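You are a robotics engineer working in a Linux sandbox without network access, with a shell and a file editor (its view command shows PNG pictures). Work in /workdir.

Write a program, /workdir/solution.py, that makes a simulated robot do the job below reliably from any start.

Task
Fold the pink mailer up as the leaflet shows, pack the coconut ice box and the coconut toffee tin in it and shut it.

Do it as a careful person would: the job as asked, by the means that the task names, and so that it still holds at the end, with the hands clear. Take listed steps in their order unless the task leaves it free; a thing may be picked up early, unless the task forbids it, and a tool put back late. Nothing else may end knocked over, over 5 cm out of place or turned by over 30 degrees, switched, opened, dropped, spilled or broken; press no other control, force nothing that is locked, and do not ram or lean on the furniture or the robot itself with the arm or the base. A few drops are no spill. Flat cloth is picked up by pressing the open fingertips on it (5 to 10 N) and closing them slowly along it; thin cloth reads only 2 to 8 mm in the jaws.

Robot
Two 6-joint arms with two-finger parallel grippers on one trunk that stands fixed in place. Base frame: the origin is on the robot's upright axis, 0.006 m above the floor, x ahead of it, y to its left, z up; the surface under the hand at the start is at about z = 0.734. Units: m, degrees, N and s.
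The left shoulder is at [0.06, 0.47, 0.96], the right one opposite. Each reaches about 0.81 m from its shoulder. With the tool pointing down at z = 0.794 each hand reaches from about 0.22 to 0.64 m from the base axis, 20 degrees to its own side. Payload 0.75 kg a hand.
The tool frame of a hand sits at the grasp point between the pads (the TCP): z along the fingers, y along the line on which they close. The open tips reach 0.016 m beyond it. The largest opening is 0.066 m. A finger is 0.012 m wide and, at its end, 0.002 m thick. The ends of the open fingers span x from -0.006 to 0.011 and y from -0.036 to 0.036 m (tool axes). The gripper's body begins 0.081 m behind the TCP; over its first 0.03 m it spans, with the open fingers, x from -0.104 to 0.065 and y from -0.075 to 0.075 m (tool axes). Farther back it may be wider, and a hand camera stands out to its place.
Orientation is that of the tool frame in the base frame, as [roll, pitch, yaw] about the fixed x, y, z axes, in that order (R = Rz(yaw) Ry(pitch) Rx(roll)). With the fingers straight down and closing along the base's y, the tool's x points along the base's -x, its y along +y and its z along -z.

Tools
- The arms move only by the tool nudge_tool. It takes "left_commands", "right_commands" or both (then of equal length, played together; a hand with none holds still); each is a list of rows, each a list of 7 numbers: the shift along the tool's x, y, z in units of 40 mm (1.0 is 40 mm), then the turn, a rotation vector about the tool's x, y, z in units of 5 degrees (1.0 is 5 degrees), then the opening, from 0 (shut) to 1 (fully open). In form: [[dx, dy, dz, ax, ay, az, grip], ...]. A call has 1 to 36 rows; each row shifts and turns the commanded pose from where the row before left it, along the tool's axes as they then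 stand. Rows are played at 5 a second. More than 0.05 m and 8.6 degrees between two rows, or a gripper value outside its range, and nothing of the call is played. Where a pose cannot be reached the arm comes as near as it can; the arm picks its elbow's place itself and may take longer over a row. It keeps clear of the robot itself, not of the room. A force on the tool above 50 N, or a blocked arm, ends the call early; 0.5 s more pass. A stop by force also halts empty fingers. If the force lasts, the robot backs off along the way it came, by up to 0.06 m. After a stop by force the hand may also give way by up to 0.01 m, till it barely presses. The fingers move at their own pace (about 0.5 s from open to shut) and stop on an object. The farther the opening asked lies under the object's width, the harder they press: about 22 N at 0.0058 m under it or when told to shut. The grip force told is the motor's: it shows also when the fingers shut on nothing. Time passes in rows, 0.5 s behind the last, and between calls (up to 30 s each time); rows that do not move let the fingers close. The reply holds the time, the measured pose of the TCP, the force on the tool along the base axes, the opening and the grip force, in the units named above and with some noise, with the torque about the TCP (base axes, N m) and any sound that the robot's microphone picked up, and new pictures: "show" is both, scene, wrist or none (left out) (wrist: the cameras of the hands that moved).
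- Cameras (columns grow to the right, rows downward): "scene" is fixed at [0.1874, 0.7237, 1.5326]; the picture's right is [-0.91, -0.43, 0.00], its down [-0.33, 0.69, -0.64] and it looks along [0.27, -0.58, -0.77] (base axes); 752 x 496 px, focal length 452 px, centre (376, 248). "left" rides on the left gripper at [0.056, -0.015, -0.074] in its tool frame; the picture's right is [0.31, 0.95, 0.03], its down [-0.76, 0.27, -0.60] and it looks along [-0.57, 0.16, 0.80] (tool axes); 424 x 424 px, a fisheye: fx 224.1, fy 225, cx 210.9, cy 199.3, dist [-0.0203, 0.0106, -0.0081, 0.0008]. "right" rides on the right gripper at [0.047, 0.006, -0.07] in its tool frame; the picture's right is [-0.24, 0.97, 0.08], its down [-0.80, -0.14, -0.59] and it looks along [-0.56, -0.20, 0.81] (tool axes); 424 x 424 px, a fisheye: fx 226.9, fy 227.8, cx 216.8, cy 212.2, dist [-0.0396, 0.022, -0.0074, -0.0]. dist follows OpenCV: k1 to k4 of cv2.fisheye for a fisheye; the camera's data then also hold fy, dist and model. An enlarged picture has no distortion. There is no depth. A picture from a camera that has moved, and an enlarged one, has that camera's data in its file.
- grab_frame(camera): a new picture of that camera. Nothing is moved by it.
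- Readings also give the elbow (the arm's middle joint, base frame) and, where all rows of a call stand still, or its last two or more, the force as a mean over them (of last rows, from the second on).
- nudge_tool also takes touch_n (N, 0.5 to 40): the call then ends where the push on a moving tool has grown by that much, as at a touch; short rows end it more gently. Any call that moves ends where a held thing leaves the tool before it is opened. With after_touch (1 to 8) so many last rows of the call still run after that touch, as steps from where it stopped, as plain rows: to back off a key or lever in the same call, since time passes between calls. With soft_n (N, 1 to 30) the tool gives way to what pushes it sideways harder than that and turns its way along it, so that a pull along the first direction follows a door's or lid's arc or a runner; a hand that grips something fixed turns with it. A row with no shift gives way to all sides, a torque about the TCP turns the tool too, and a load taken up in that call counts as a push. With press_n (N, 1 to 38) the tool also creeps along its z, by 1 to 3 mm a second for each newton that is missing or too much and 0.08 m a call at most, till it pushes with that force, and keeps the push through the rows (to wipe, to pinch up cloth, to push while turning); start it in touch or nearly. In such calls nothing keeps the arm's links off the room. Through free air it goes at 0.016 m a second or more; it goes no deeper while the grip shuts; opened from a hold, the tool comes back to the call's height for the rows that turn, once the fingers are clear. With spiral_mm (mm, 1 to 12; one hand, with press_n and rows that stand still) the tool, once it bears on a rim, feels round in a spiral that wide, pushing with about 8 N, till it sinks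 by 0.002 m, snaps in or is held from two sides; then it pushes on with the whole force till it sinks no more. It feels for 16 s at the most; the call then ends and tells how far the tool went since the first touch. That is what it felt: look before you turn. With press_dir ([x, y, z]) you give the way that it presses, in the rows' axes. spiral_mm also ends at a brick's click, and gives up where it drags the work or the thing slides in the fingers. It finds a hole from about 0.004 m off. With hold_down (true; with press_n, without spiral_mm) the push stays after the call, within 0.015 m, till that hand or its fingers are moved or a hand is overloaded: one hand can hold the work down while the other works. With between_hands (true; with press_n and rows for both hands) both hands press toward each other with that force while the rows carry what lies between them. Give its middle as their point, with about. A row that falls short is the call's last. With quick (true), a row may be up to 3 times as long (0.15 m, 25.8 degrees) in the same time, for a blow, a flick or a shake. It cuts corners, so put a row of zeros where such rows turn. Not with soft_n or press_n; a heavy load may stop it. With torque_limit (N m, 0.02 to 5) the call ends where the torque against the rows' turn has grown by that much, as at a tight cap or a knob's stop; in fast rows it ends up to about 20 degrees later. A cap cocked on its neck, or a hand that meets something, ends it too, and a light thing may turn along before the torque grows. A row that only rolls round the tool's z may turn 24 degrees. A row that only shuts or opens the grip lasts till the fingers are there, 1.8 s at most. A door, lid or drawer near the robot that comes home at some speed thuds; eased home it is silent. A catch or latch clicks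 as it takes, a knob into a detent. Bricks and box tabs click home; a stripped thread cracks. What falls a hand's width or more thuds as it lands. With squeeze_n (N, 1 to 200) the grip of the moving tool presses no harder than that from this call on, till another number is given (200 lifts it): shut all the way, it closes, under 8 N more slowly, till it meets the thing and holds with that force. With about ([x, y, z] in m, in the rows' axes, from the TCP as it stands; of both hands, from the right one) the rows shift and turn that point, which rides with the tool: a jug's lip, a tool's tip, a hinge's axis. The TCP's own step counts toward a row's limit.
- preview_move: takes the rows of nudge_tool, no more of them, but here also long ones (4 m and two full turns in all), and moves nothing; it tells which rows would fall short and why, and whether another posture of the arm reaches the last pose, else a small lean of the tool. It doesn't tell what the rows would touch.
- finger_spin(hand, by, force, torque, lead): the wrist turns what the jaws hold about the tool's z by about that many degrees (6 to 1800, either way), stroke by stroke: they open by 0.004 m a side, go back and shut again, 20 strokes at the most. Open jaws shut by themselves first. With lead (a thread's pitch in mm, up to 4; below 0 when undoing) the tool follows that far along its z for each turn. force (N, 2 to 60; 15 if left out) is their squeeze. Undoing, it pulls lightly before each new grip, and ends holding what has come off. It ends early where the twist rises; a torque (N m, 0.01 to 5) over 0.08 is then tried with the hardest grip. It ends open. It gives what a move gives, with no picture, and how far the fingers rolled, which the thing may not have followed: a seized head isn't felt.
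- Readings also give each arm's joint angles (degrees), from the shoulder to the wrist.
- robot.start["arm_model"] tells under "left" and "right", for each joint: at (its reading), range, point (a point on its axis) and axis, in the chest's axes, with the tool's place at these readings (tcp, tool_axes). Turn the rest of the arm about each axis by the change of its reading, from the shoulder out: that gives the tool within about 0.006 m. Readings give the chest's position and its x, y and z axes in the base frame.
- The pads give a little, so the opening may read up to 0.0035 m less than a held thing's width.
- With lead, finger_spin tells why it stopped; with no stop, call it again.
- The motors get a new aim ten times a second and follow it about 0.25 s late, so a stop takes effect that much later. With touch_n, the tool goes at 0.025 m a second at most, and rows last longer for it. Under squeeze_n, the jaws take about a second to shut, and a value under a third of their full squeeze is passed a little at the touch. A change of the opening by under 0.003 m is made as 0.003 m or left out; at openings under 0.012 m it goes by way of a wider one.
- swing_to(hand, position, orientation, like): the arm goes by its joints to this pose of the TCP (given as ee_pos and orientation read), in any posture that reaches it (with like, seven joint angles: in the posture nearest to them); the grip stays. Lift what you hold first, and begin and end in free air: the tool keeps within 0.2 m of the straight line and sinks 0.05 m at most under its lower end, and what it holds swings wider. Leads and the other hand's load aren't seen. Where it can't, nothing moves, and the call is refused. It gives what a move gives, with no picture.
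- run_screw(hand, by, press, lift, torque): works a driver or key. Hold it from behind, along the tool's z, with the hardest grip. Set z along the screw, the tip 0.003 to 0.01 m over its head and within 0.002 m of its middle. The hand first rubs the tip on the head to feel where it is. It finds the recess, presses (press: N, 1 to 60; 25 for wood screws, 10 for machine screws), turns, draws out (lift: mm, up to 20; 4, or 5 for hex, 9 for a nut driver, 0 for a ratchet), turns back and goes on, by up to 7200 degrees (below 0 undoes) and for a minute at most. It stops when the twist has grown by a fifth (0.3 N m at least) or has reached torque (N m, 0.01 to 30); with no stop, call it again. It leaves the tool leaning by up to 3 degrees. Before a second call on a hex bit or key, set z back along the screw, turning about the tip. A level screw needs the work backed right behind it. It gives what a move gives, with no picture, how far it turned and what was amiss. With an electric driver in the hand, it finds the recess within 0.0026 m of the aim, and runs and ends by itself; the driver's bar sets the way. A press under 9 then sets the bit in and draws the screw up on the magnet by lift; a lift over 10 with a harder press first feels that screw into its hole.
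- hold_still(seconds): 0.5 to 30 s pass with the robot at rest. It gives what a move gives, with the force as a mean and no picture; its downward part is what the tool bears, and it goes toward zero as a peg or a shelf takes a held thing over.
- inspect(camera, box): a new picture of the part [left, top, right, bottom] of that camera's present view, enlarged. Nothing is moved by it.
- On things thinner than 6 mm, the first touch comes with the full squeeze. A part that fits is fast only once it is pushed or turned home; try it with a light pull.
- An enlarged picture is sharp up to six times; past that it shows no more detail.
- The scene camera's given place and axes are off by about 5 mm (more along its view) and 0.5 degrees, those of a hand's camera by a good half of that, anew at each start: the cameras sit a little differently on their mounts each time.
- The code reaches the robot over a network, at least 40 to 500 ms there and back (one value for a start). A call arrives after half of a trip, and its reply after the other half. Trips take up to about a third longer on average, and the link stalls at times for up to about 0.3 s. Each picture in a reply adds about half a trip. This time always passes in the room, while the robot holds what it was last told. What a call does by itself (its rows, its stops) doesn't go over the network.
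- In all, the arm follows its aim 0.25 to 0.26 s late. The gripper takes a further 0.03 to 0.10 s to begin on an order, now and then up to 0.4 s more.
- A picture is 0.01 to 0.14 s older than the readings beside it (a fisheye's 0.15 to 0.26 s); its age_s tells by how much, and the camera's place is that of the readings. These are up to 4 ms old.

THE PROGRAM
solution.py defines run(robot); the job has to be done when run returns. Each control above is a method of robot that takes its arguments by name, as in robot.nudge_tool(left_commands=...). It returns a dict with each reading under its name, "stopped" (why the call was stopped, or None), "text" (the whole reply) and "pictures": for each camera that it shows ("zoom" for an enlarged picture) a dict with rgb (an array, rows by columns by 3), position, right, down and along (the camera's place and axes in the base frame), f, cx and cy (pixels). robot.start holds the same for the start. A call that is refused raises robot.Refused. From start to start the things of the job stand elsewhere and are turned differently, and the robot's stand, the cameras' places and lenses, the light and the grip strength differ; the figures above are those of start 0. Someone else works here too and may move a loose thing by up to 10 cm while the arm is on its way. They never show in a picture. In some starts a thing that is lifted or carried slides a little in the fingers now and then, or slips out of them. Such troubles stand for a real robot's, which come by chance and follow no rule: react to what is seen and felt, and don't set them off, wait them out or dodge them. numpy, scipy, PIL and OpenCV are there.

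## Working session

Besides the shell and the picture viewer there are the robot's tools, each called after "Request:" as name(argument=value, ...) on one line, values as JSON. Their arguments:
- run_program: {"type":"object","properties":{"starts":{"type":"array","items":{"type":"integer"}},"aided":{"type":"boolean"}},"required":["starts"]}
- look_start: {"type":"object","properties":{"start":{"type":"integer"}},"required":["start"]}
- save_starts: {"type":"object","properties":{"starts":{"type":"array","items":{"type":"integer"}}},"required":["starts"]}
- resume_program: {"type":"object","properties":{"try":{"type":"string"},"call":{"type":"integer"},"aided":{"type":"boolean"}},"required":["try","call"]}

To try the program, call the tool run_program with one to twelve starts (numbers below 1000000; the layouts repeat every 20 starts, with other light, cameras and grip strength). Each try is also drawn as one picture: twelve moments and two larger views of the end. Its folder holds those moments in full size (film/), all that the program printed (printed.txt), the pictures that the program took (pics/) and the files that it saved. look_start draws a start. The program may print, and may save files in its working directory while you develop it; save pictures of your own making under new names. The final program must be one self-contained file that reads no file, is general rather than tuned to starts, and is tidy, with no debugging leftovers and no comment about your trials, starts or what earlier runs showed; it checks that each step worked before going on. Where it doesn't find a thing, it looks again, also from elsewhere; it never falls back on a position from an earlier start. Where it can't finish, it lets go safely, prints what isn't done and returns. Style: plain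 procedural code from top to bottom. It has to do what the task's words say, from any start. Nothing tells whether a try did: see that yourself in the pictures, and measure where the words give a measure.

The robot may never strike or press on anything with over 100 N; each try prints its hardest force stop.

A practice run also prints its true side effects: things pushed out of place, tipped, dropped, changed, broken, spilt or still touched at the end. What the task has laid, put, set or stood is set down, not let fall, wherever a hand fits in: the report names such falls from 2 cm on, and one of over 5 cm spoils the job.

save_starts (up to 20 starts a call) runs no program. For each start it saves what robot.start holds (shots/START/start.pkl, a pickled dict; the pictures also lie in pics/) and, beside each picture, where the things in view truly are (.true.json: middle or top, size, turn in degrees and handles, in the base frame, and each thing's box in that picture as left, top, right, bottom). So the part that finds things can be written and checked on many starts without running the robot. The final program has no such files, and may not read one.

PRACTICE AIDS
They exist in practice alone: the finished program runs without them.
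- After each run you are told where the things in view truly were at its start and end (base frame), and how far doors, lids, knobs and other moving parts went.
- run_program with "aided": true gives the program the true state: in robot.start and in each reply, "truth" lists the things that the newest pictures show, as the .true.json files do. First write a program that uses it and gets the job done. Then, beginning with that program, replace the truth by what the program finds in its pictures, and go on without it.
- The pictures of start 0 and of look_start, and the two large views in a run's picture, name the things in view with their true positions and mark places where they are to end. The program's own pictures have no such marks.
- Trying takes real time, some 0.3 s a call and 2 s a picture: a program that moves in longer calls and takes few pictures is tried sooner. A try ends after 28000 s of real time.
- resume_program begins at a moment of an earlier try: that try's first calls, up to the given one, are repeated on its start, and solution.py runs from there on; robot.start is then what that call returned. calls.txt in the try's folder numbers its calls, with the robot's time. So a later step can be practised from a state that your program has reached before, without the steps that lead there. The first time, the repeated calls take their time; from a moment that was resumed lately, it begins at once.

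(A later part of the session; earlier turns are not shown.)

View /workdir/my/a.png

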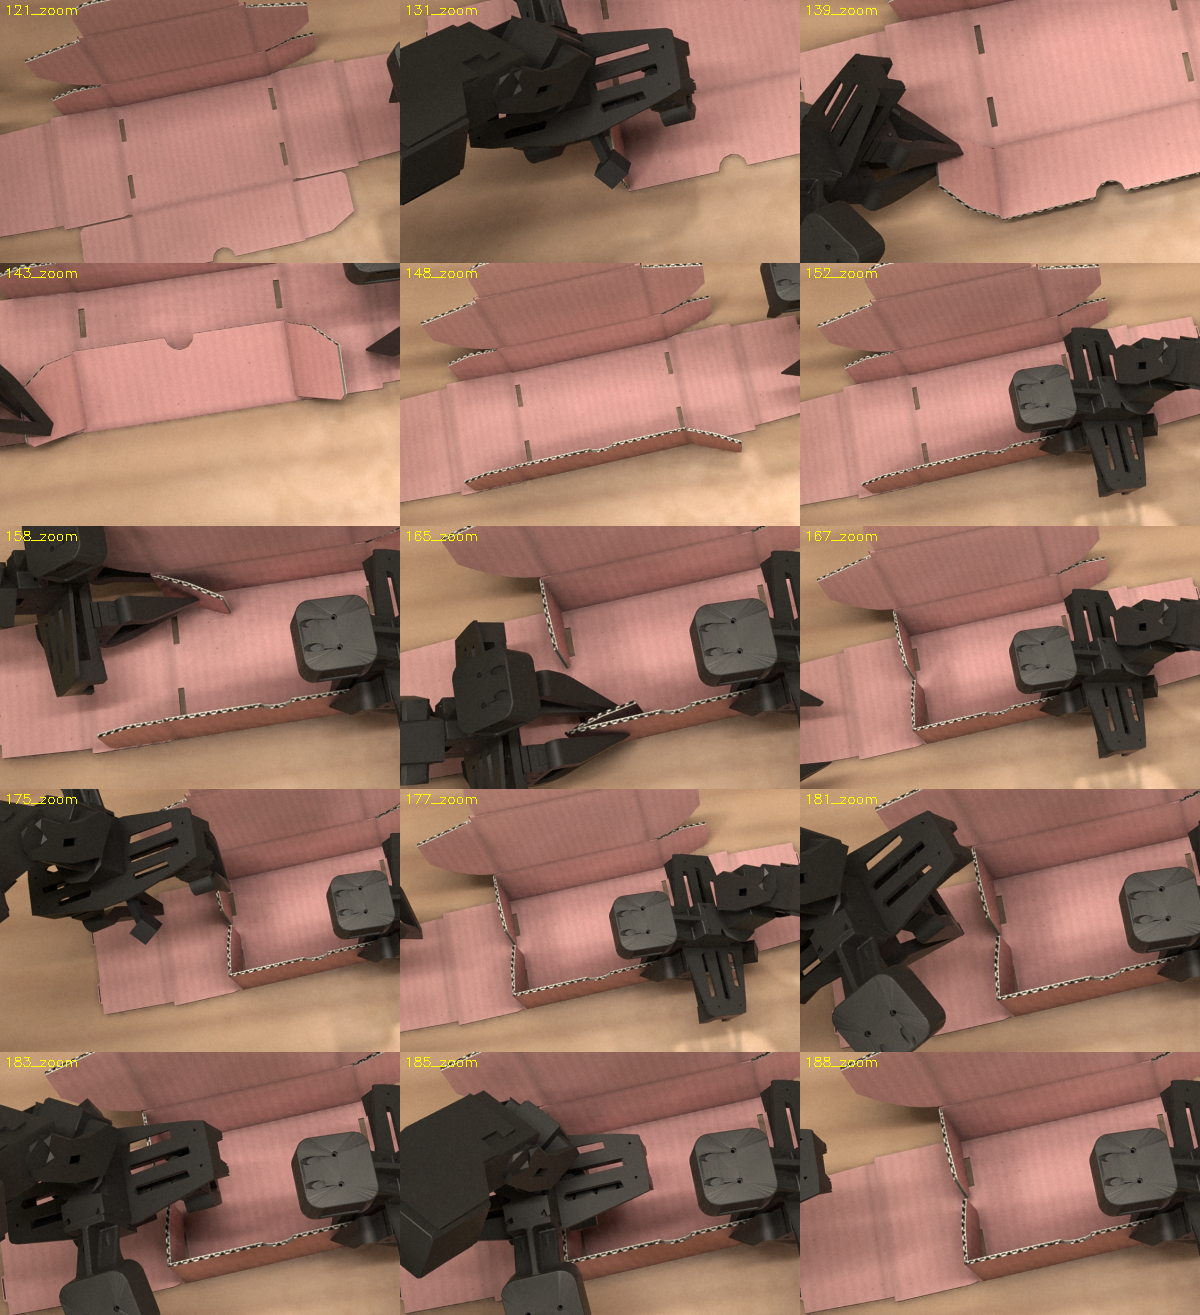

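```bash
cd /workdir && ls src && cat src/10_geometry.py src/20_arms.py
```

```text
10_geometry.py
20_arms.py
30_mailer.py
40_vision.py
50_moves.py
60_fold.py
dev.py
x1.py
x2.py
x3.py
xc.py
import cv2
import numpy as np
from scipy.optimize import least_squares
from scipy.spatial.transform import Rotation

# ---------------------------------------------------------------- geometry (mm, degrees)

RAD = np.pi / 180
inv = np.linalg.inv
norm = np.linalg.norm


def sin(a):
    return np.sin(a * RAD)


def cos(a):
    return np.cos(a * RAD)


def unit(v):
    v = np.asarray(v, float)
    return v / np.maximum(norm(v, axis=-1, keepdims=True), 1e-12)


def skew(a):
    return np.array([[0, -a[2], a[1]], [a[2], 0, -a[0]], [-a[1], a[0], 0]])


def rot(axis, angle):
    k = skew(axis)
    return np.eye(3) + sin(angle) * k + (1 - cos(angle)) * k @ k


def rot_z(angle):
    return rot((0, 0, 1), angle)


def pose(p, r=np.eye(3)):
    m = np.eye(4)
    m[:3, :3], m[:3, 3] = r, p
    return m


def offset(x):
    """The pose for a shift x[:3] and a rotation vector x[3:]."""
    return pose(x[:3], rot(unit(x[3:6]), norm(x[3:6])))


def twist(a, b):
    """Shift and rotation vector that lead from pose a to pose b."""
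    return np.r_[b[:3, 3] - a[:3, 3], Rotation.from_matrix(b[:3, :3] @ a[:3, :3].T).as_rotvec() / RAD]


def apply(m, points):
    return np.asarray(points, float) @ m[:3, :3].T + m[:3, 3]


def level_pose(x):
    """The pose for x, y, z and a turn about the upright."""
    return pose(x[:3], rot_z(x[3]))


def heading(m):
    return np.arctan2(m[1, 0], m[0, 0]) / RAD


def squared_up(columns):
    u, _, vt = np.linalg.svd(np.column_stack(columns))
    return u @ vt


def lean(toward, tilt, jaws):
    """Tool axes: the jaws close along azimuth `jaws`, then the wrist leans toward azimuth `toward`."""
    down = rot_z(jaws - 90) @ np.diag([-1.0, 1, -1])
    return rot((-sin(toward), cos(toward), 0), tilt) @ down


# ---------------------------------------------------------------- the arms

HANDS = ('left', 'right')
TIP = 16.0          # the fingertips lie this far beyond the TCP
JAW = 66.0          # widest opening
PARK = np.array([8.0, -15, 115, 0, 78, 8])
FRICTION = np.array([0.16, 0.55, 0.42, 0.2, 0.32, 0.21])     # lag of each joint behind its aim
FRICTION_PER_LOAD = np.array([0, 0.075, 0, 0, 0, 0])
SAG_PER_LOAD = np.array([0, -0.175, -0.10, -0.54, -0.2, 0])

arms = {}
world = {}


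def make_arm(start, hand):
    m, six = start['arm_model'][hand], [0, 1, 3, 4, 5, 6]
    chest = 1000 * np.array(start['chest position'])
    return dict(at=np.array(m['at'])[six], limits=np.array(m['range'])[six],
                point=1000 * np.array(m['point'])[six] + chest, axis=unit(np.array(m['axis'])[six]),
                tool=pose(1000 * np.array(m['tcp']) + chest, squared_up(m['tool_axes'])),
                zero=np.zeros(6), mount=np.zeros(6), way=np.zeros(6),
                friction=FRICTION.copy(), bias=np.zeros(6), lags=[], views=[], gap=JAW)


def forward(arm, q):
    """Tool pose, Jacobian and joint places for the joint angles q."""
    r, t = np.eye(3), np.zeros(3)
    points, axes = np.zeros((6, 3)), np.zeros((6, 3))
    for i in range(6):
        points[i], axes[i] = r @ arm['point'][i] + t, r @ arm['axis'][i]
        r = r @ rot(arm['axis'][i], q[i] - arm['at'][i])
        t = points[i] - r @ arm['point'][i]
    tool = pose(t, r) @ arm['tool']
    return tool, np.vstack([np.cross(axes, tool[:3, 3] - points).T * RAD, axes.T]), points


def inverse(arm, goal, q):
    """Joint angles near q for the tool pose; the fingertips' place counts more than their lean."""
    low, high = arm['limits'][:, 0] + 6, arm['limits'][:, 1] - 5
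    low[2] = 16
    q, weight = np.clip(q, low, high), np.array([1, 1, 1, 0.3, 0.3, 0.3])
    reach = pose((0, 0, TIP))
    for _ in range(25):
        tool, jac, _ = forward(arm, q)
        miss = twist(tool @ reach, goal @ reach)
        jac[:3] -= skew(tool[:3, 2] * TIP) @ jac[3:] * RAD
        jac *= weight[:, None]
        for _ in range(2):
            step = np.linalg.solve(jac.T @ jac + 0.002 * np.eye(6), jac.T @ (miss * weight))
            jac[:, ((q <= low) & (step < 0)) | ((q >= high) & (step > 0))] = 0
        if np.abs(step).max() < 0.01:
            break
        q = np.clip(q + step * min(1, 20 / np.abs(step).max()), low, high)
    return q, miss


def gravity_load(arm, q):
    tool, jac, p = forward(arm, q)
    masses = ((0.3 * p[1] + 0.7 * p[2], 7.7, 1), (0.4 * p[2] + 0.6 * p[4], 7.3, 2),
              (0.45 * tool[:3, 3] + 0.55 * p[4], 9.3, 4))
    return sum(weight / 1000 * (np.cross(at - p, (0, 0, -1)) * jac[3:].T).sum(1) * (np.arange(6) <= last)
               for at, weight, last in masses)


def lag(arm, q, way):
    """How far the aim has to lead each joint to keep it moving that way."""
    load = gravity_load(arm, q)
    return way * (arm['friction'] + FRICTION_PER_LOAD * np.abs(load)) + SAG_PER_LOAD * load + arm['bias']


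def read_pose(reply, hand):
    return pose(1000 * np.array(reply[hand + '_ee_pos']),
                Rotation.from_euler('xyz', reply[hand + '_orientation'], degrees=True).as_matrix())


def take_readings(reply):
    world['reply'] = reply
    for hand, arm in arms.items():
        q = np.delete(reply[hand + '_joint angles'], 2)
        tool, jac, _ = forward(arm, q)
        arm['read_tool'] = read_pose(reply, hand)
        q += np.linalg.solve(jac.T @ jac + 4 * np.eye(6), jac.T @ twist(tool, arm['read_tool']))
        arm['read'] = q
        arm['width'] = 1000 * reply[hand + '_gripper_width']


def true_joints(arm):
    return arm['read'] + arm['zero']


def true_tool(hand):
    return forward(arms[hand], true_joints(arms[hand]))[0]


def swing(hand, q):
    """Swing to a posture; this also makes the robot's aim known."""
    arm = arms[hand]
    arm['aim'] = forward(arm, q)[0]
    arm['way'] = np.sign(q - arm['read'])
    angles = Rotation.from_matrix(arm['aim'][:3, :3]).as_euler('xyz', degrees=True)
    take_readings(world['robot'].swing_to(hand=hand, position=(arm['aim'][:3, 3] / 1000).tolist(),
                                          orientation=angles.tolist(), like=np.insert(q, 2, 0).tolist()))
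    arm['q'] = true_joints(arm)


def row_between(a, b, gap):
    step = twist(np.eye(4), inv(a) @ b)
    return [*(step[:3] / 40).tolist(), *(step[3:] / 5).tolist(), float(np.clip(gap / JAW, 0, 1))]


def play(paths, **options):
    """Run the hands together through lists of (true joint angles, jaw gap), one entry a row."""
    plan = []
    state = {hand: {key: arms[hand][key] for key in ('q', 'way', 'aim', 'gap')} for hand in paths}
    for i in range(max(len(path) for path in paths.values())):
        before, state, parts = state, {}, 1
        for hand, path in paths.items():
            arm, old = arms[hand], before[hand]
            q, gap = path[min(i, len(path) - 1)]
            way = np.clip(old['way'] + (q - old['q']) / 0.04, -1, 1)
            read = q - arm['zero']
            aim = forward(arm, read + lag(arm, read, way))[0]
            state[hand] = dict(q=q, way=way, aim=aim, gap=gap)
            step = twist(old['aim'], aim)
            parts = max(parts, int(norm(step[:3]) / 49) + 1, int(norm(step[3:]) / 8.5) + 1)
        for k in range(1, parts):
            plan.append({hand: dict(state[hand], aim=blend(before[hand]['aim'], state[hand]['aim'], k / parts))
                         for hand in paths})
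        plan.append(state)
    for chunk in np.array_split(plan, (len(plan) + 35) // 36):
        rows = {hand + '_commands': [] for hand in paths}
        for state in chunk:
            for hand in paths:
                rows[hand + '_commands'].append(row_between(arms[hand]['aim'], state[hand]['aim'], state[hand]['gap']))
                arms[hand].update(state[hand])
        reply = world['robot'].nudge_tool(**rows, **options)
        take_readings(reply)
        short = [hand for hand in paths if hand + ' hand out of reach' in reply['text']]
        for hand in paths if reply['stopped'] else short:
            arm = arms[hand]
            ahead = 0 if reply['stopped'] else lag(arm, arm['read'], arm['way'])
            arm.update(aim=forward(arm, arm['read'] + ahead)[0], q=true_joints(arm))
        if reply['stopped'] or short:
            return False
    return True


def blend(a, b, share):
    step = twist(a, b) * share
    return pose(a[:3, 3] + step[:3], offset(step)[:3, :3] @ a[:3, :3])


def joint_path(arm, start, end, gap, ease, step=40):
    """Rows for a straight line in joint space that slows down at its end."""
    tools = [forward(arm, start + (end - start) * k / 6)[0] for k in range(7)]
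    moves = np.array([twist(a, b) for a, b in zip(tools, tools[1:])])
    n = max(norm(moves[:, :3], axis=1).sum() / step, norm(moves[:, 3:], axis=1).sum() / 7.5,
            np.abs(end - start).max() / 11)
    n = int(n) + 1
    shares = np.cumsum([1] * n + list(ease)) / (n + sum(ease))
    return [(start + (end - start) * share, gap) for share in shares]


def learn_lag(hand):
    """After a move through free air, refine the model of friction and sag."""
    arm = arms[hand]
    wanted = arm['q'] - arm['zero']
    arm['lags'].append((arm['way'], wanted - arm['read'] + arm['bias'] + arm['way'] * (arm['friction'] - FRICTION),
                        forward(arm, wanted)[1] / np.array([0.8, 0.8, 0.8, 0.15, 0.15, 0.15])[:, None]))
    a = np.vstack([jac @ np.hstack([np.eye(6), np.diag(way)]) for way, _, jac in arm['lags']])
    b = np.hstack([jac @ miss for _, miss, jac in arm['lags']])
    x = np.linalg.solve(a.T @ a + np.diag([4] * 6 + [60] * 6), a.T @ b)
    arm['bias'], arm['friction'] = x[:6], FRICTION + x[6:]
```

```bash
cd /workdir && cat src/30_mailer.py src/50_moves.py src/60_fold.py
```

```text
# ---------------------------------------------------------------- the mailer
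# Its frame lies under the middle of its floor: u runs toward the lid, v to the left, z up.

BOARD = 3.0
SIDES = {'left': 1, 'right': -1}
ENDS = {'back': 1, 'front': -1}


def mirrored(half):
    return half + [(u, -v) for u, v in half[::-1]]


def make_panels():
    """name: (parent, point on the crease, axis of the fold, clockwise outline on the flat blank)"""
    panels = {
        'floor': (None, (0, 0), (1, 0), mirrored([(-56.5, 83.3), (56.5, 83.3)])),
        'front': ('floor', (-56.5, 0), (0, 1),
                  mirrored([(-109.5, 2), (-112.5, 7.5), (-120, 11), (-120, 80), (-56.5, 80)])),
        'back': ('floor', (56.5, 0), (0, -1), mirrored([(56.5, 80), (119.7, 80)])),
        'lid': ('back', (119.7, 0), (0, -1), mirrored([(119.7, 72.5), (229.7, 72.5)])),
        'tuck': ('lid', (229.7, 0), (0, -1),
                 mirrored([(229.7, 67.5), (268, 67.5), (277, 64.5), (283.5, 58), (286.5, 49)]))}
    ear = [(59.5, 80), (59.5, 129), (64, 132.5), (102, 132.5), (116, 107), (118, 80)]
    inner = [(19, 214.3), (22, 217.7), (37.5, 217.7), (40.5, 214.3), (51.5, 214.3), (53.5, 153.3)]
    wing = [(121.5, 72.5), (127, 88), (137, 102), (151, 115), (168.5, 126.5), (203.5, 126.5), (222.5, 72.5)]
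    for side, s in SIDES.items():
        for name, parent, crease, outline in (
                ('front ear', 'front', 80, [(-u, v) for u, v in ear[::-1]]),
                ('back ear', 'back', 80, ear),
                ('outer', 'floor', 83.3,
                 [(-56.5, 83.3), (-57.8, 90), (-57.8, 146.5), (57.8, 146.5), (57.8, 90), (56.5, 83.3)]),
                ('top', side + ' outer', 146.5, [(-54, 146.5), (-54, 153.3), (54, 153.3), (54, 146.5)]),
                ('inner', side + ' top', 153.3, [(-u, v) for u, v in inner[::-1]] + inner),
                ('wing', 'lid', 72.5, wing)):
            panels[side + ' ' + name] = (parent, (0, s * crease), (s, 0), [(u, s * v) for u, v in outline][::s])
    return panels


PANELS = make_panels()


def panel_poses(folds):
    """For each panel, the pose that takes it from the flat blank to where these folds put it."""
    poses = {}
    for name, (parent, point, axis, _) in PANELS.items():
        r, pivot = rot((*axis, 0), folds.get(name, 0)), np.array([*point, BOARD / 2])
        poses[name] = poses.get(parent, np.eye(4)) @ pose(pivot - r @ pivot, r)
    return poses


def make_rim(step=5):
    """Points along the cut edges of the blank: panel, place, direction along the edge."""
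    names, points, along = [], [], []
    for name, (_, _, _, outline) in PANELS.items():
        for a, b in zip(np.array(outline), np.roll(outline, -1, 0)):
            d, count = unit(b - a), int(norm(b - a) // step)
            for i in range(count):
                p = a + (b - a) * (i + 0.5) / count
                beyond = (p[0] - 4 * d[1], p[1] + 4 * d[0])
                if all(cv2.pointPolygonTest(np.float32(other[3]), beyond, True) < -1 for other in PANELS.values()):
                    names.append(name)
                    points.append((*p, BOARD))
                    along.append((*d, 0))
    return np.array(names), np.array(points), np.array(along)


RIM_PANEL, RIM_POINT, RIM_ALONG = make_rim()


# ---------------------------------------------------------------- moves in the mailer's frame

def at(point, axes, gap=0.0, finger=0):
    """A waypoint: the tips' middle, or the inner edge of one fingertip (+1, -1), at a point of the mailer."""
    return pose(np.asarray(point, float) - axes @ (3, finger * gap / 2, TIP), axes), gap


def carried(waypoint, panel, folds):
    """A waypoint on the flat blank, taken along by a panel."""
    return panel_poses(folds)[panel] @ waypoint[0], waypoint[1]


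def sided(side, waypoint):
    """A waypoint on the mailer's left, mirrored if it is meant for the right."""
    flip = np.diag([1, SIDES[side], 1, 1])
    return flip @ waypoint[0] @ flip, waypoint[1]


def posture(hand, waypoint, flipped=False):
    """Joint angles for a waypoint, with the elbow up and the wrist bent the usual or the other way."""
    arm, goal = arms[hand], world['mailer'] @ waypoint[0]
    tool, _, p = forward(arm, np.zeros(6))
    wrist = apply(goal @ inv(tool), p[4]) - p[1]
    upper, fore = p[2] - p[1], norm(p[4] - p[2])
    span = min(norm(wrist), norm(upper) + fore - 1)
    bend = np.arccos(span / (norm(upper) + fore)) / RAD
    crank = np.arctan2(upper[0], upper[2]) / RAD
    way = np.sign(arm['axis'][0, 2])
    q = np.array([way * np.arctan2(wrist[1], wrist[0]) / RAD, np.arccos(unit(wrist)[2]) / RAD - bend - crank,
                  2 * bend + crank, 0, 0, 0])
    turn = Rotation.from_matrix(forward(arm, q)[0][:3, :3].T @ goal[:3, :3])
    q[3:] = turn.as_euler('ZYZ', degrees=True) * (way, 1, way)
    if flipped:
        q[3:] = q[3] % 360 - 180, -q[4], q[5] % 360 - 180
    return inverse(arm, goal, q)


def line_path(hand, waypoints, step, turn=6.0, start=None):
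    """Rows along straight lines of the fingertips through the waypoints."""
    arm, reach = arms[hand], pose((0, 0, TIP))
    q, gap = start or (arm['q'], arm['gap'])
    here, rows = forward(arm, q)[0] @ reach, []
    for tool, end_gap in waypoints:
        there = world['mailer'] @ tool @ reach
        move = twist(here, there)
        n = int(max(norm(move[:3]) / step, norm(move[3:]) / turn, abs(end_gap - gap) / 22) - 1e-3) + 1
        for k in range(1, n + 1):
            new = inverse(arm, blend(here, there, k / n) @ inv(reach), q)[0]
            parts = int(np.abs(new - q).max() / 11) + 1
            rows += [(q + (new - q) * j / parts, gap + (end_gap - gap) * k / n) for j in range(1, parts + 1)]
            q = new
        here, gap = there, end_gap
    return rows


def best_posture(hand, waypoints):
    """The posture for the first waypoint from which the arm follows the others best, and how badly it does."""
    arm, options = arms[hand], []
    for flipped in (False, True):
        first, miss = posture(hand, waypoints[0], flipped)
        q, worst = first, norm(miss)
        for waypoint in waypoints[1:]:
            q = line_path(hand, [waypoint], 30, 15, (q, waypoint[1]))[-1][0]
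            worst = max(worst, norm(twist(forward(arm, q)[0], world['mailer'] @ waypoint[0])))
        options.append((worst + 0.002 * np.abs(first - arm['q']).sum(), first, worst))
    return min(options, key=lambda option: option[0])[1:]


def approach(hand, *waypoints):
    """Swing to the first waypoint; the wrist is turned over well away from the work."""
    arm = arms[hand]
    q = best_posture(hand, waypoints)[0]
    read = q - arm['zero']
    if read[4] * arm['read'][4] < 0 or abs(read[3] - arm['read'][3]) > 110:
        swing(hand, np.r_[PARK[:3], arm['read'][3:]])
        swing(hand, np.r_[PARK[:3], read[3:]])
    swing(hand, read + lag(arm, read, np.sign(read - arm['read'])))
    arm['q'] = q


def move(hand, *waypoints, step=15.0, **options):
    return play({hand: line_path(hand, waypoints, step)}, **options)


def travel(ease=(0.4,), **goals):
    """Move hands through free air, by their joints, to waypoints or joint angles."""
    paths = {}
    for hand, goal in goals.items():
        arm = arms[hand]
        q, gap = (posture(hand, goal)[0], goal[1]) if isinstance(goal, tuple) else (goal, arm['gap'])
        paths[hand] = joint_path(arm, arm['q'], q, gap, ease)
    done = play(paths)
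    if done:
        for hand in goals:
            learn_lag(hand)
    return done


def start_up(robot):
    world.update(robot=robot, folds={})
    for hand in HANDS:
        arms[hand] = make_arm(robot.start, hand)
        arms[hand]['camera'] = inv(read_pose(robot.start, hand)) @ told_camera(robot.start['pictures'][hand])
    world['scene'] = robot.start['pictures']['scene']
    take_readings(robot.start)
    for hand in HANDS:
        swing(hand, PARK)


# ---------------------------------------------------------------- folding

def on(panel, point, folds):
    return apply(panel_poses(folds)[panel], point)


def shifted(waypoint, u=0.0, v=0.0, z=0.0):
    return pose((u, v, z)) @ waypoint[0], waypoint[1]


def opened(waypoint, gap):
    return waypoint[0], gap


PIN = at((0, -142, BOARD + 3), lean(-90, 38, 180), 56)


def pin_blank():
    """The right hand presses the right outer wall on the table."""
    approach('right', shifted(PIN, v=-40, z=90), PIN)
    move('right', shifted(PIN, z=15), step=25)
    move('right', shifted(PIN, z=-6), step=5)


def unpin_blank():
    move('right', shifted(PIN, z=15), shifted(PIN, v=-40, z=90), step=25)


def ended(end, waypoint):
    """A waypoint at the mailer's back, mirrored if it is meant for the front."""
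    return np.diag([ENDS[end], 1, 1, 1]) @ waypoint[0] @ np.diag([1, ENDS[end], 1, 1]), waypoint[1]


def ear_edge(end, angle, depth):
    point = on('left back ear', (82 * ENDS[end], 132.5 - depth, 0), {'left back ear': angle})
    return at(point, lean(90, 15, 90), JAW, 1)


def ear_grip(end, wall, ear, slant, gap=0.0, v=106):
    flat = at((86, v, BOARD / 2), lean(90 - slant, 90, 90 - slant), gap)
    return ended(end, carried(flat, 'left back ear', {'back': wall, 'left back ear': ear}))


def lift_ear(end):
    start = ear_edge(end, 0, -6)
    approach('left', shifted(start, v=80, z=80), start)
    move('left', shifted(start, z=12), step=25)
    move('left', start, ear_edge(end, 0, 5), *[ear_edge(end, a, 6) for a in range(10, 91, 10)], step=4)
    peek((80 * ENDS[end], 100, 20), 200)
    move('left', ear_edge(end, 70, -10), ear_edge(end, 45, -25), ear_edge(end, 35, -110), step=20)


def raise_wall(end):
    first = -10 if end == 'front' else 5
    lift = [ear_grip(end, wall, ear, first) for wall, ear in ((0, 55), (15, 50), (30, 45), (42, 40))]
    over = [ear_grip(end, wall, np.interp(wall, (42, 90, 125, 152), (40, 0, -18, -41)), 28)
            for wall in (42, *range(50, 161, 10))]
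    before = ear_grip(end, 0, 50, first, 40, 150)
    approach('left', shifted(before, v=60, z=50), *lift, *over[::3])
    move('left', before, ear_grip(end, 0, 50, first, 40), ear_grip(end, 0, 50, first))
    move('left', *lift, opened(lift[-1], 7), opened(over[0], 7), over[0], over[0], over[0], step=6)
    peek((60 * ENDS[end], 80, 20), 200)
    move('left', *over, step=6)
    take_readings(world['robot'].hold_still(seconds=12))
    peek((40 * ENDS[end], 0, 20), 200)
    move('left', *over[:4:-1], step=6)


def release_ear(end):
    out = ear_grip(end, 90, 0, 28, 30, 170)
    move('left', ear_grip(end, 90, 0, 28, 30), out, shifted(out, v=40, z=60), step=20)


def carry(hand, goal):
    """Slide the mailer, which this hand holds, to a new pose on the table."""
    arm = arms[hand]
    held = inv(world['mailer']) @ forward(arm, arm['q'])[0]
    route = [(inv(world['mailer']) @ blend(world['mailer'], goal, k / 4) @ held, arm['gap']) for k in range(1, 5)]
    move(hand, *route, step=8)
    world['mailer'] = goal


def wall_grip(side, gap=0.0, back=0.0):
    axes = lean(90, 40, 0)
    return sided(side, at((-56.5, 38, 38) - back * axes[:, 2], axes, gap))


def grip_front_wall(side):
    approach(side, wall_grip(side, 50, 150), wall_grip(side))
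    move(side, wall_grip(side, 50, 40), step=25)
    move(side, wall_grip(side, 50), wall_grip(side), step=10)


def release_front_wall(side):
    move(side, wall_grip(side, 40), wall_grip(side, 40, 150), step=25)


def ear_push(side, end, angle, radius=42):
    """One fingertip on the outside of a standing ear, the other finger behind the ear's wall."""
    s = 1 if end == 'back' else -1
    ear = 'left ' + end + ' ear'
    point = on(ear, (s * 83, 80 + radius, 0), {end: 90, ear: angle})
    behind = np.interp(angle, (90, 130), (70, 58.5))
    return sided(side, at(point, lean(90, 55, 0), max(behind - s * point[0], 0), -s))


def fold_ear(side, end, angle):
    start = ear_push(side, end, -35)
    sweep = [ear_push(side, end, a) for a in np.linspace(-35, angle, 14)]
    out = 70 * SIDES[side]
    approach(side, shifted(start, v=out, z=50), *sweep[::4])
    move(side, start, step=25)
    move(side, *sweep, step=7)
    take_readings(world['robot'].hold_still(seconds=5))
    peek((0, 60 * SIDES[side], 30), 200)
    move(side, *sweep[:7:-1], shifted(sweep[8], v=out, z=50), step=15)


def side_edge(side, angle, depth):
    return sided(side, at(on('left inner', (0, 214.3 - depth, 0), {'left outer': angle}), lean(90, 20, 90), JAW, 1))


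def lift_side(side):
    start = side_edge(side, 0, -6)
    approach(side, shifted(start, z=90), start)
    move(side, shifted(start, z=12), step=25)
    move(side, start, side_edge(side, 0, 4), side_edge(side, 5, 4), step=4)
    move(side, *[side_edge(side, a, 4) for a in range(15, 76, 10)], step=8)
    peek((0, 110 * SIDES[side], 50), 250)
    move(side, side_edge(side, 60, -12), side_edge(side, 40, -25))


def side_push(side, outer, top, inner, radius, tilt, gap, jaws=270):
    folds = {'left outer': outer, 'left top': top, 'left inner': inner}
    return sided(side, at(on('left inner', (-15, 153.3 + radius, 0), folds), lean(90, tilt, jaws), gap, 1))


def roll_side(side):
    path = [side_push(side, *key) for key in (
        (10, 0, 0, 85, 55, 0, 0), (13, 0, 0, 50, 55, 0, 0), (30, 0, 0, 42, 55, 0, 0), (50, 0, 0, 38, 50, 0, 0),
        (70, 0, 0, 38, 40, 0, 340), (88, 0, 0, 42, 22, 0, 290), (90, 30, 0, 42, 18, 20, 280), (90, 60, 0, 38, 16, 48),
        (90, 90, 0, 38, 16, 50), (90, 90, 25, 38, 13, 45), (90, 90, 50, 38, 8, 35), (90, 90, 70, 38, 4, 23), (90, 90, 90, 38, 0, 9))]
    approach(side, shifted(path[0], z=90), *path)
    move(side, *path[:6], step=10)
    peek((0, 80 * SIDES[side], 50), 200)
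    move(side, *path[6:9], step=6)
    peek((0, 60 * SIDES[side], 40), 200)
    move(side, *path[9:], step=4)
    peek((0, 60 * SIDES[side], 30), 200)
    move(side, shifted(path[-1], z=-6), step=2)
    move(side, shifted(opened(path[-1], 25), z=-6), shifted(opened(path[-1], 25), z=70), shifted(opened(path[-1], 25), v=120 * SIDES[side], z=100))
    peek((0, 60 * SIDES[side], 30), 200)
```

```bash
cd /workdir && cat src/dev.py src/xc.py src/x3.py b.sh L M my/env.py; cat src/40_vision.py
```

```text
# ======== dev only
import pickle, time, copy, glob, types, traceback, os
np.set_printoptions(precision=1,suppress=True,linewidth=220)
DEV=dict(n=0,tag='',tr={},log=None)
def log(*a):
    if DEV['log'] is None: print(*a)
    else: print(*a,file=DEV['log'],flush=True)
NAMES={'front wall':'front','back wall':'back','tuck flap':'tuck','lid':'lid'}
for _s in SIDES: NAMES.update({_s+' outer wall':_s+' outer',_s+' inner wall':_s+' inner',_s+' wall top':_s+' top',_s+' lid wing':_s+' wing',_s+' front ear':_s+' front ear',_s+' back ear':_s+' back ear'})
def short(n): return n if ' ' not in n else ''.join(w[0] for w in n.split()).upper()
def fmt(f): return ' '.join(f'{short(k)}={f[k]:.0f}' for k in PANELS if k in f and abs(f[k])>.4)
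def note_truth(r):
    if 'truth' not in r: return
    t={x['name'].replace('pink mailer ',''):x for x in r['truth']};DEV['things']=t
    f={NAMES[k]:v['now'] for k,v in t.items() if k in NAMES};DEV['tr'].update(f);m=t.get('pink mailer')
    if m: DEV['M']=pose(1000*np.array(m['centre'])-[0,0,1.5],rot_z(m['yaw']+90))
    s=f"{m and (m['centre'],m['yaw']+90,m['tilt'])} {fmt(f)}"
    if s!=DEV.get('last'): log('      T',DEV['n'],s)
    DEV['last']=s
def tipat(hand,finger=0,plan=False):
    a=arms[hand];X=forward(a,a['q'])[0] if plan else true_tool(hand)
    return apply(inv(world['mailer'])@X,(3,finger*a['width']/2,TIP))
def snap():
    if DEV['log']: pickle.dump((arms,{a:b for a,b in world.items() if a not in('robot','scene')},{a:b for a,b in world.get('scene',{}).items() if np.size(b)<20},DEV['tr'],DEV.get('M')),open(f"st/{DEV['n']}.pkl",'wb'))
def wrap(robot):
    DEV['log']=open('log.txt','w');os.makedirs('st',exist_ok=True)
    def mk(name):
        def f(**k):
            if name not in('nudge_tool','swing_to'): snap()
            r=getattr(robot,name)(**k);DEV['n']+=1
            if name in('grab_frame','inspect'):
                note_truth(r)
            return r
        return f
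    return types.SimpleNamespace(start=robot.start,Refused=robot.Refused,**{n:mk(n) for n in('nudge_tool','swing_to','grab_frame','inspect','hold_still','preview_move')})
def resume(robot,run,n):
    r=wrap(robot);d=glob.glob(f'/workdir/runs/{run}*')[0]
    a,w,sc,DEV['tr'],DEV['M']=pickle.load(open(f'{d}/st/{n}.pkl','rb'));arms.update(a);world.update(w,robot=r,scene=sc);DEV['n']=n
    return r
_play=play
def play(paths,**o):
    snap();ok=_play(paths,**o);r=world['reply']
    extra=[l for l in r['text'].split('\n') if not l.startswith(('left_','right_','clock','chest','left joints','right joints','stops so far'))]
    if DEV.get('quiet') and ok and not extra: return ok
    for h in paths:
        if 'mailer' in world: log(DEV['n'],f"{r['clock']:.0f}s",DEV['tag'],h[0],tipat(h,plan=True),'err',tipat(h)-tipat(h,plan=True),'F',(world['mailer'][:3,:3].T@r[h+'_contact_force']).round().astype(int),f"w{arms[h]['width']:.1f}",arms[h]['read'].round().astype(int),str(extra)[:230] if extra else '')
    return ok
def shot(p=(0,0,30),size=260):
    c=world['scene'];X=apply(inv(told_camera(c))@world['mailer'],p);u,v=project(c,X);s=size/X[2]*c['f']/2
    return world['robot'].inspect(camera='scene',box=[float(x) for x in(max(0,u-s*1.5),max(0,v-s),min(752,u+s*1.5),min(496,v+s))])['pictures']['zoom']
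def tag(t): DEV['tag']=t
CAL={'left':[((20,40,120),(90,10,90)),((60,20,70),(170,35,60)),((0,70,60),(20,35,130)),((40,0,70),(-80,30,20)),((0,-20,130),(120,25,-10)),((30,60,60),(-140,25,150)),((20,20,60),(100,30,90))]}
CAL['right']=[((u,-v,z),(-a,t,180-j)) for (u,v,z),(a,t,j) in CAL['left']]
def calibrate():
    DEV['quiet']=1
    for h in HANDS:
        for p,o in CAL[h]:
            travel((.7,.4,.2,.1,.05),**{h:at(p,lean(*o),JAW)});calibration_view(h)
        travel(**{h:PARK})
    DEV['quiet']=0;fit=solve_calibration()
    for a in arms.values(): log(np.round(a['zero'],2).tolist(),a['mount'],a['bias'].round(2).tolist(),a['friction'].round(2).tolist())
    log(world['mailer'][:3,3],heading(world['mailer']),fit.fun.std())
peek=shot

def begin(robot):
    robot=wrap(robot);start_up(robot);robot.grab_frame(camera='scene')
    if 'M' not in DEV:
        for b in ([200,100,600,366],[0,100,400,366],[352,100,752,366],[200,230,600,496]):
            if 'M' not in DEV: robot.inspect(camera='scene',box=b)
    world['mailer']=DEV['M'];world['places']=[DEV['M']];calibrate();world['M0']=world['mailer']@inv(DEV['M']);return robot
def sync():
    shot();world['mailer']=world['M0']@DEV['M']
def run(robot):
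    robot=resume(robot,'017',92);sync()
    pin_blank();lift_ear('front');raise_wall('front');unpin_blank();release_ear('front');sync()
    grip_front_wall('right');sync()
    fold_ear('left','back',160);fold_ear('left','front',160);sync();lift_side('left');sync();roll_side('left')
#!/bin/bash
# build a dev solution from src/[0-9]*.py + dev + experiment files
cd /workdir; cat src/[0-9]*.py src/dev.py $(for x in "$@"; do echo src/$x.py; done) > solution.py; python3 -m py_compile solution.py
#!/bin/bash
# show the log of the newest run
d=$(ls -d /workdir/runs/* | tail -1); echo $d; cut -c1-${W:-200} $d/log.txt | tail -n ${1:-200}
#!/bin/bash
cd /workdir; d=$(ls -d runs/* | tail -1); python3 my/mm.py ${1:-3} ${2:-400} $d/pics/*zoom.png
import glob,sys,json
for _f in sorted(glob.glob('/workdir/src/[0-9]*.py'))+['/workdir/src/dev.py']: exec(compile(open(_f).read(),_f,'exec'))
sys.path.insert(0,'/workdir/my');from mm import montage
def load_start(i):
    s=pickle.load(open(f'/workdir/shots/{i}/start.pkl','rb'));T={}
    for c in ['scene','left','right']:
        for t in json.load(open(f'/workdir/shots/{i}/pics/000_{c}.true.json'))['things']: T[t['name']]=t
    return s,T
def load_pic(f):
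    p=json.load(open(f[:-4]+'.json'));p['rgb']=cv2.imread(f)[:,:,::-1].copy();return p
# ---------------------------------------------------------------- pictures

def told_camera(picture):
    return pose(1000 * np.array(picture['position']), squared_up([picture[k] for k in ('right', 'down', 'along')]))


def project(picture, points):
    """Pixels of points given in the camera's axes."""
    centre = [picture['cx'], picture['cy']]
    if 'dist' not in picture:
        return points[..., :2] / np.maximum(points[..., 2:], 1) * picture['f'] + centre
    r = norm(points[..., :2], axis=-1, keepdims=True) + 1e-9
    angle = np.arctan2(r, points[..., 2:])
    bent = angle * np.polyval([*picture['dist'][::-1], 1], np.minimum(angle, 1.3) ** 2)
    return points[..., :2] / r * bent * [picture['f'], picture['fy']] + centre


def pinkness(picture):
    if 'pink' not in picture:
        f = cv2.GaussianBlur(picture['rgb'].astype(np.float32), (0, 0), 0.8) + 8
        picture['pink'] = np.log(f[..., 0] ** 0.6 * f[..., 2] / f[..., 1] ** 1.6)
        picture['bright'] = f.max(2) - 8
    return picture['pink'], picture['bright']


def sample(image, pixels):
    return cv2.remap(image, np.float32(pixels[..., 0]), np.float32(pixels[..., 1]), cv2.INTER_LINEAR)


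def pink_edges(picture, pixels, normals, reach):
    """Along each normal, where pink ends: the distances, and which of them were found."""
    pink, bright = pinkness(picture)
    steps = np.arange(-reach - 3, reach + 3.01, 0.5)
    lines = pixels[:, None] + steps[None, :, None] * normals[:, None]
    kernel = np.r_[-6:7] * np.exp(-np.r_[-6:7] ** 2 / 12)
    drop = -cv2.filter2D(sample(pink, lines), -1, kernel[None] / kernel[7:].sum())[:, 6:-6]
    lit = cv2.erode(sample(bright, lines), np.ones((1, 13)))[:, 6:-6] > 0.4 * np.percentile(bright, 75)
    i, best = np.arange(len(pixels)), np.argmax(drop * lit, 1)
    k = np.clip(best, 1, drop.shape[1] - 2)
    before, peak, after = drop[i, k - 1], drop[i, k], drop[i, k + 1]
    found = (peak > 0.08) & lit[i, k] & (k == best) & (peak >= before) & (peak >= after)
    return steps[6:-6][k] + 0.25 * (before - after) / np.minimum(before + after - 2 * peak, -1e-6), found


def fit_flat_blank(picture, seen):
    """Refine the flat blank's pose in the camera's axes; also the fit's normal matrix and inlier count."""
    for reach in (30, 20, 12, 8, 5, 4):
        pixels = project(picture, apply(seen, RIM_POINT))
        normals = unit(project(picture, apply(seen, RIM_POINT + RIM_ALONG)) - pixels)[:, ::-1] * (1, -1)
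        distance, found = pink_edges(picture, pixels, normals, reach)
        if found.sum() < 30:
            return seen, np.eye(6), 0
        edges, normals = (pixels + distance[:, None] * normals)[found], normals[found]
        points = apply(seen, RIM_POINT[found])
        fit = least_squares(lambda x: ((project(picture, apply(offset(x), points)) - edges) * normals).sum(1),
                            np.zeros(6), loss='cauchy', f_scale=max(reach / 6, 0.5), x_scale='jac', max_nfev=20)
        seen = offset(fit.x) @ seen
    return seen, fit.jac.T @ fit.jac, int((np.abs(fit.fun) < 1).sum())


def hand_picture(hand):
    """A picture from a hand's camera, with that camera's true pose."""
    arm = arms[hand]
    picture = world['robot'].grab_frame(camera=hand)['pictures'][hand]
    picture['pose'] = true_tool(hand) @ arm['camera'] @ offset(arm['mount'])
    return picture


# ---------------------------------------------------------------- calibration

def solve_calibration():
    """Joint zeros and camera mounts that make all views agree on where the blank lay."""
    places = sorted({view['place'] for arm in arms.values() for view in arm['views']})
    spread = np.array([1.2, 0.7, 0.8, 2.5, 1.5, 1.5, 2.5, 2.5, 4, 0.25, 0.25, 0.25])

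    def misfit(x):
        out = []
        for k, arm in enumerate(arms.values()):
            y = x[12 * k:12 * k + 12]
            out.append(y / spread)
            for view in arm['views']:
                blank = level_pose(x[24 + 4 * places.index(view['place']):])
                camera = forward(arm, view['read'] + y[:6])[0] @ arm['camera'] @ offset(y[6:12])
                out.append(view['weight'] @ twist(np.eye(4), inv(camera) @ blank @ inv(view['seen'])))
        out.append((x[26::4] - x[26]) / 0.05)
        return np.hstack(out)

    x = np.hstack([np.r_[arm['zero'], arm['mount']] for arm in arms.values()]
                  + [np.r_[world['places'][k][:3, 3], heading(world['places'][k])] for k in places])
    fit = least_squares(misfit, x, loss='soft_l1', f_scale=2.5, x_scale='jac', max_nfev=12)
    for k, arm in enumerate(arms.values()):
        y = fit.x[12 * k:12 * k + 12]
        arm['q'] = arm['q'] + y[:6] - arm['zero']
        arm.update(zero=y[:6], mount=y[6:12])
    for k, place in enumerate(places):
        world['places'][place] = level_pose(fit.x[24 + 4 * k:])
    world['mailer'] = world['places'][-1]
    return fit


def calibration_view(hand):
    """Add the present view of the flat blank to the calibration; False if it shows too little."""
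    arm = arms[hand]
    picture = hand_picture(hand)
    seen, normal_matrix, count = fit_flat_blank(picture, inv(picture['pose']) @ world['mailer'])
    if count < 100:
        return False
    doubt = inv(normal_matrix) * 0.6 ** 2 + np.diag([0.4, 0.4, 0.4, 0.08, 0.08, 0.08]) ** 2
    arm['views'].append(dict(read=arm['read'], seen=seen, place=len(world['places']) - 1,
                             weight=np.linalg.cholesky(inv(doubt)).T))
    return True
```

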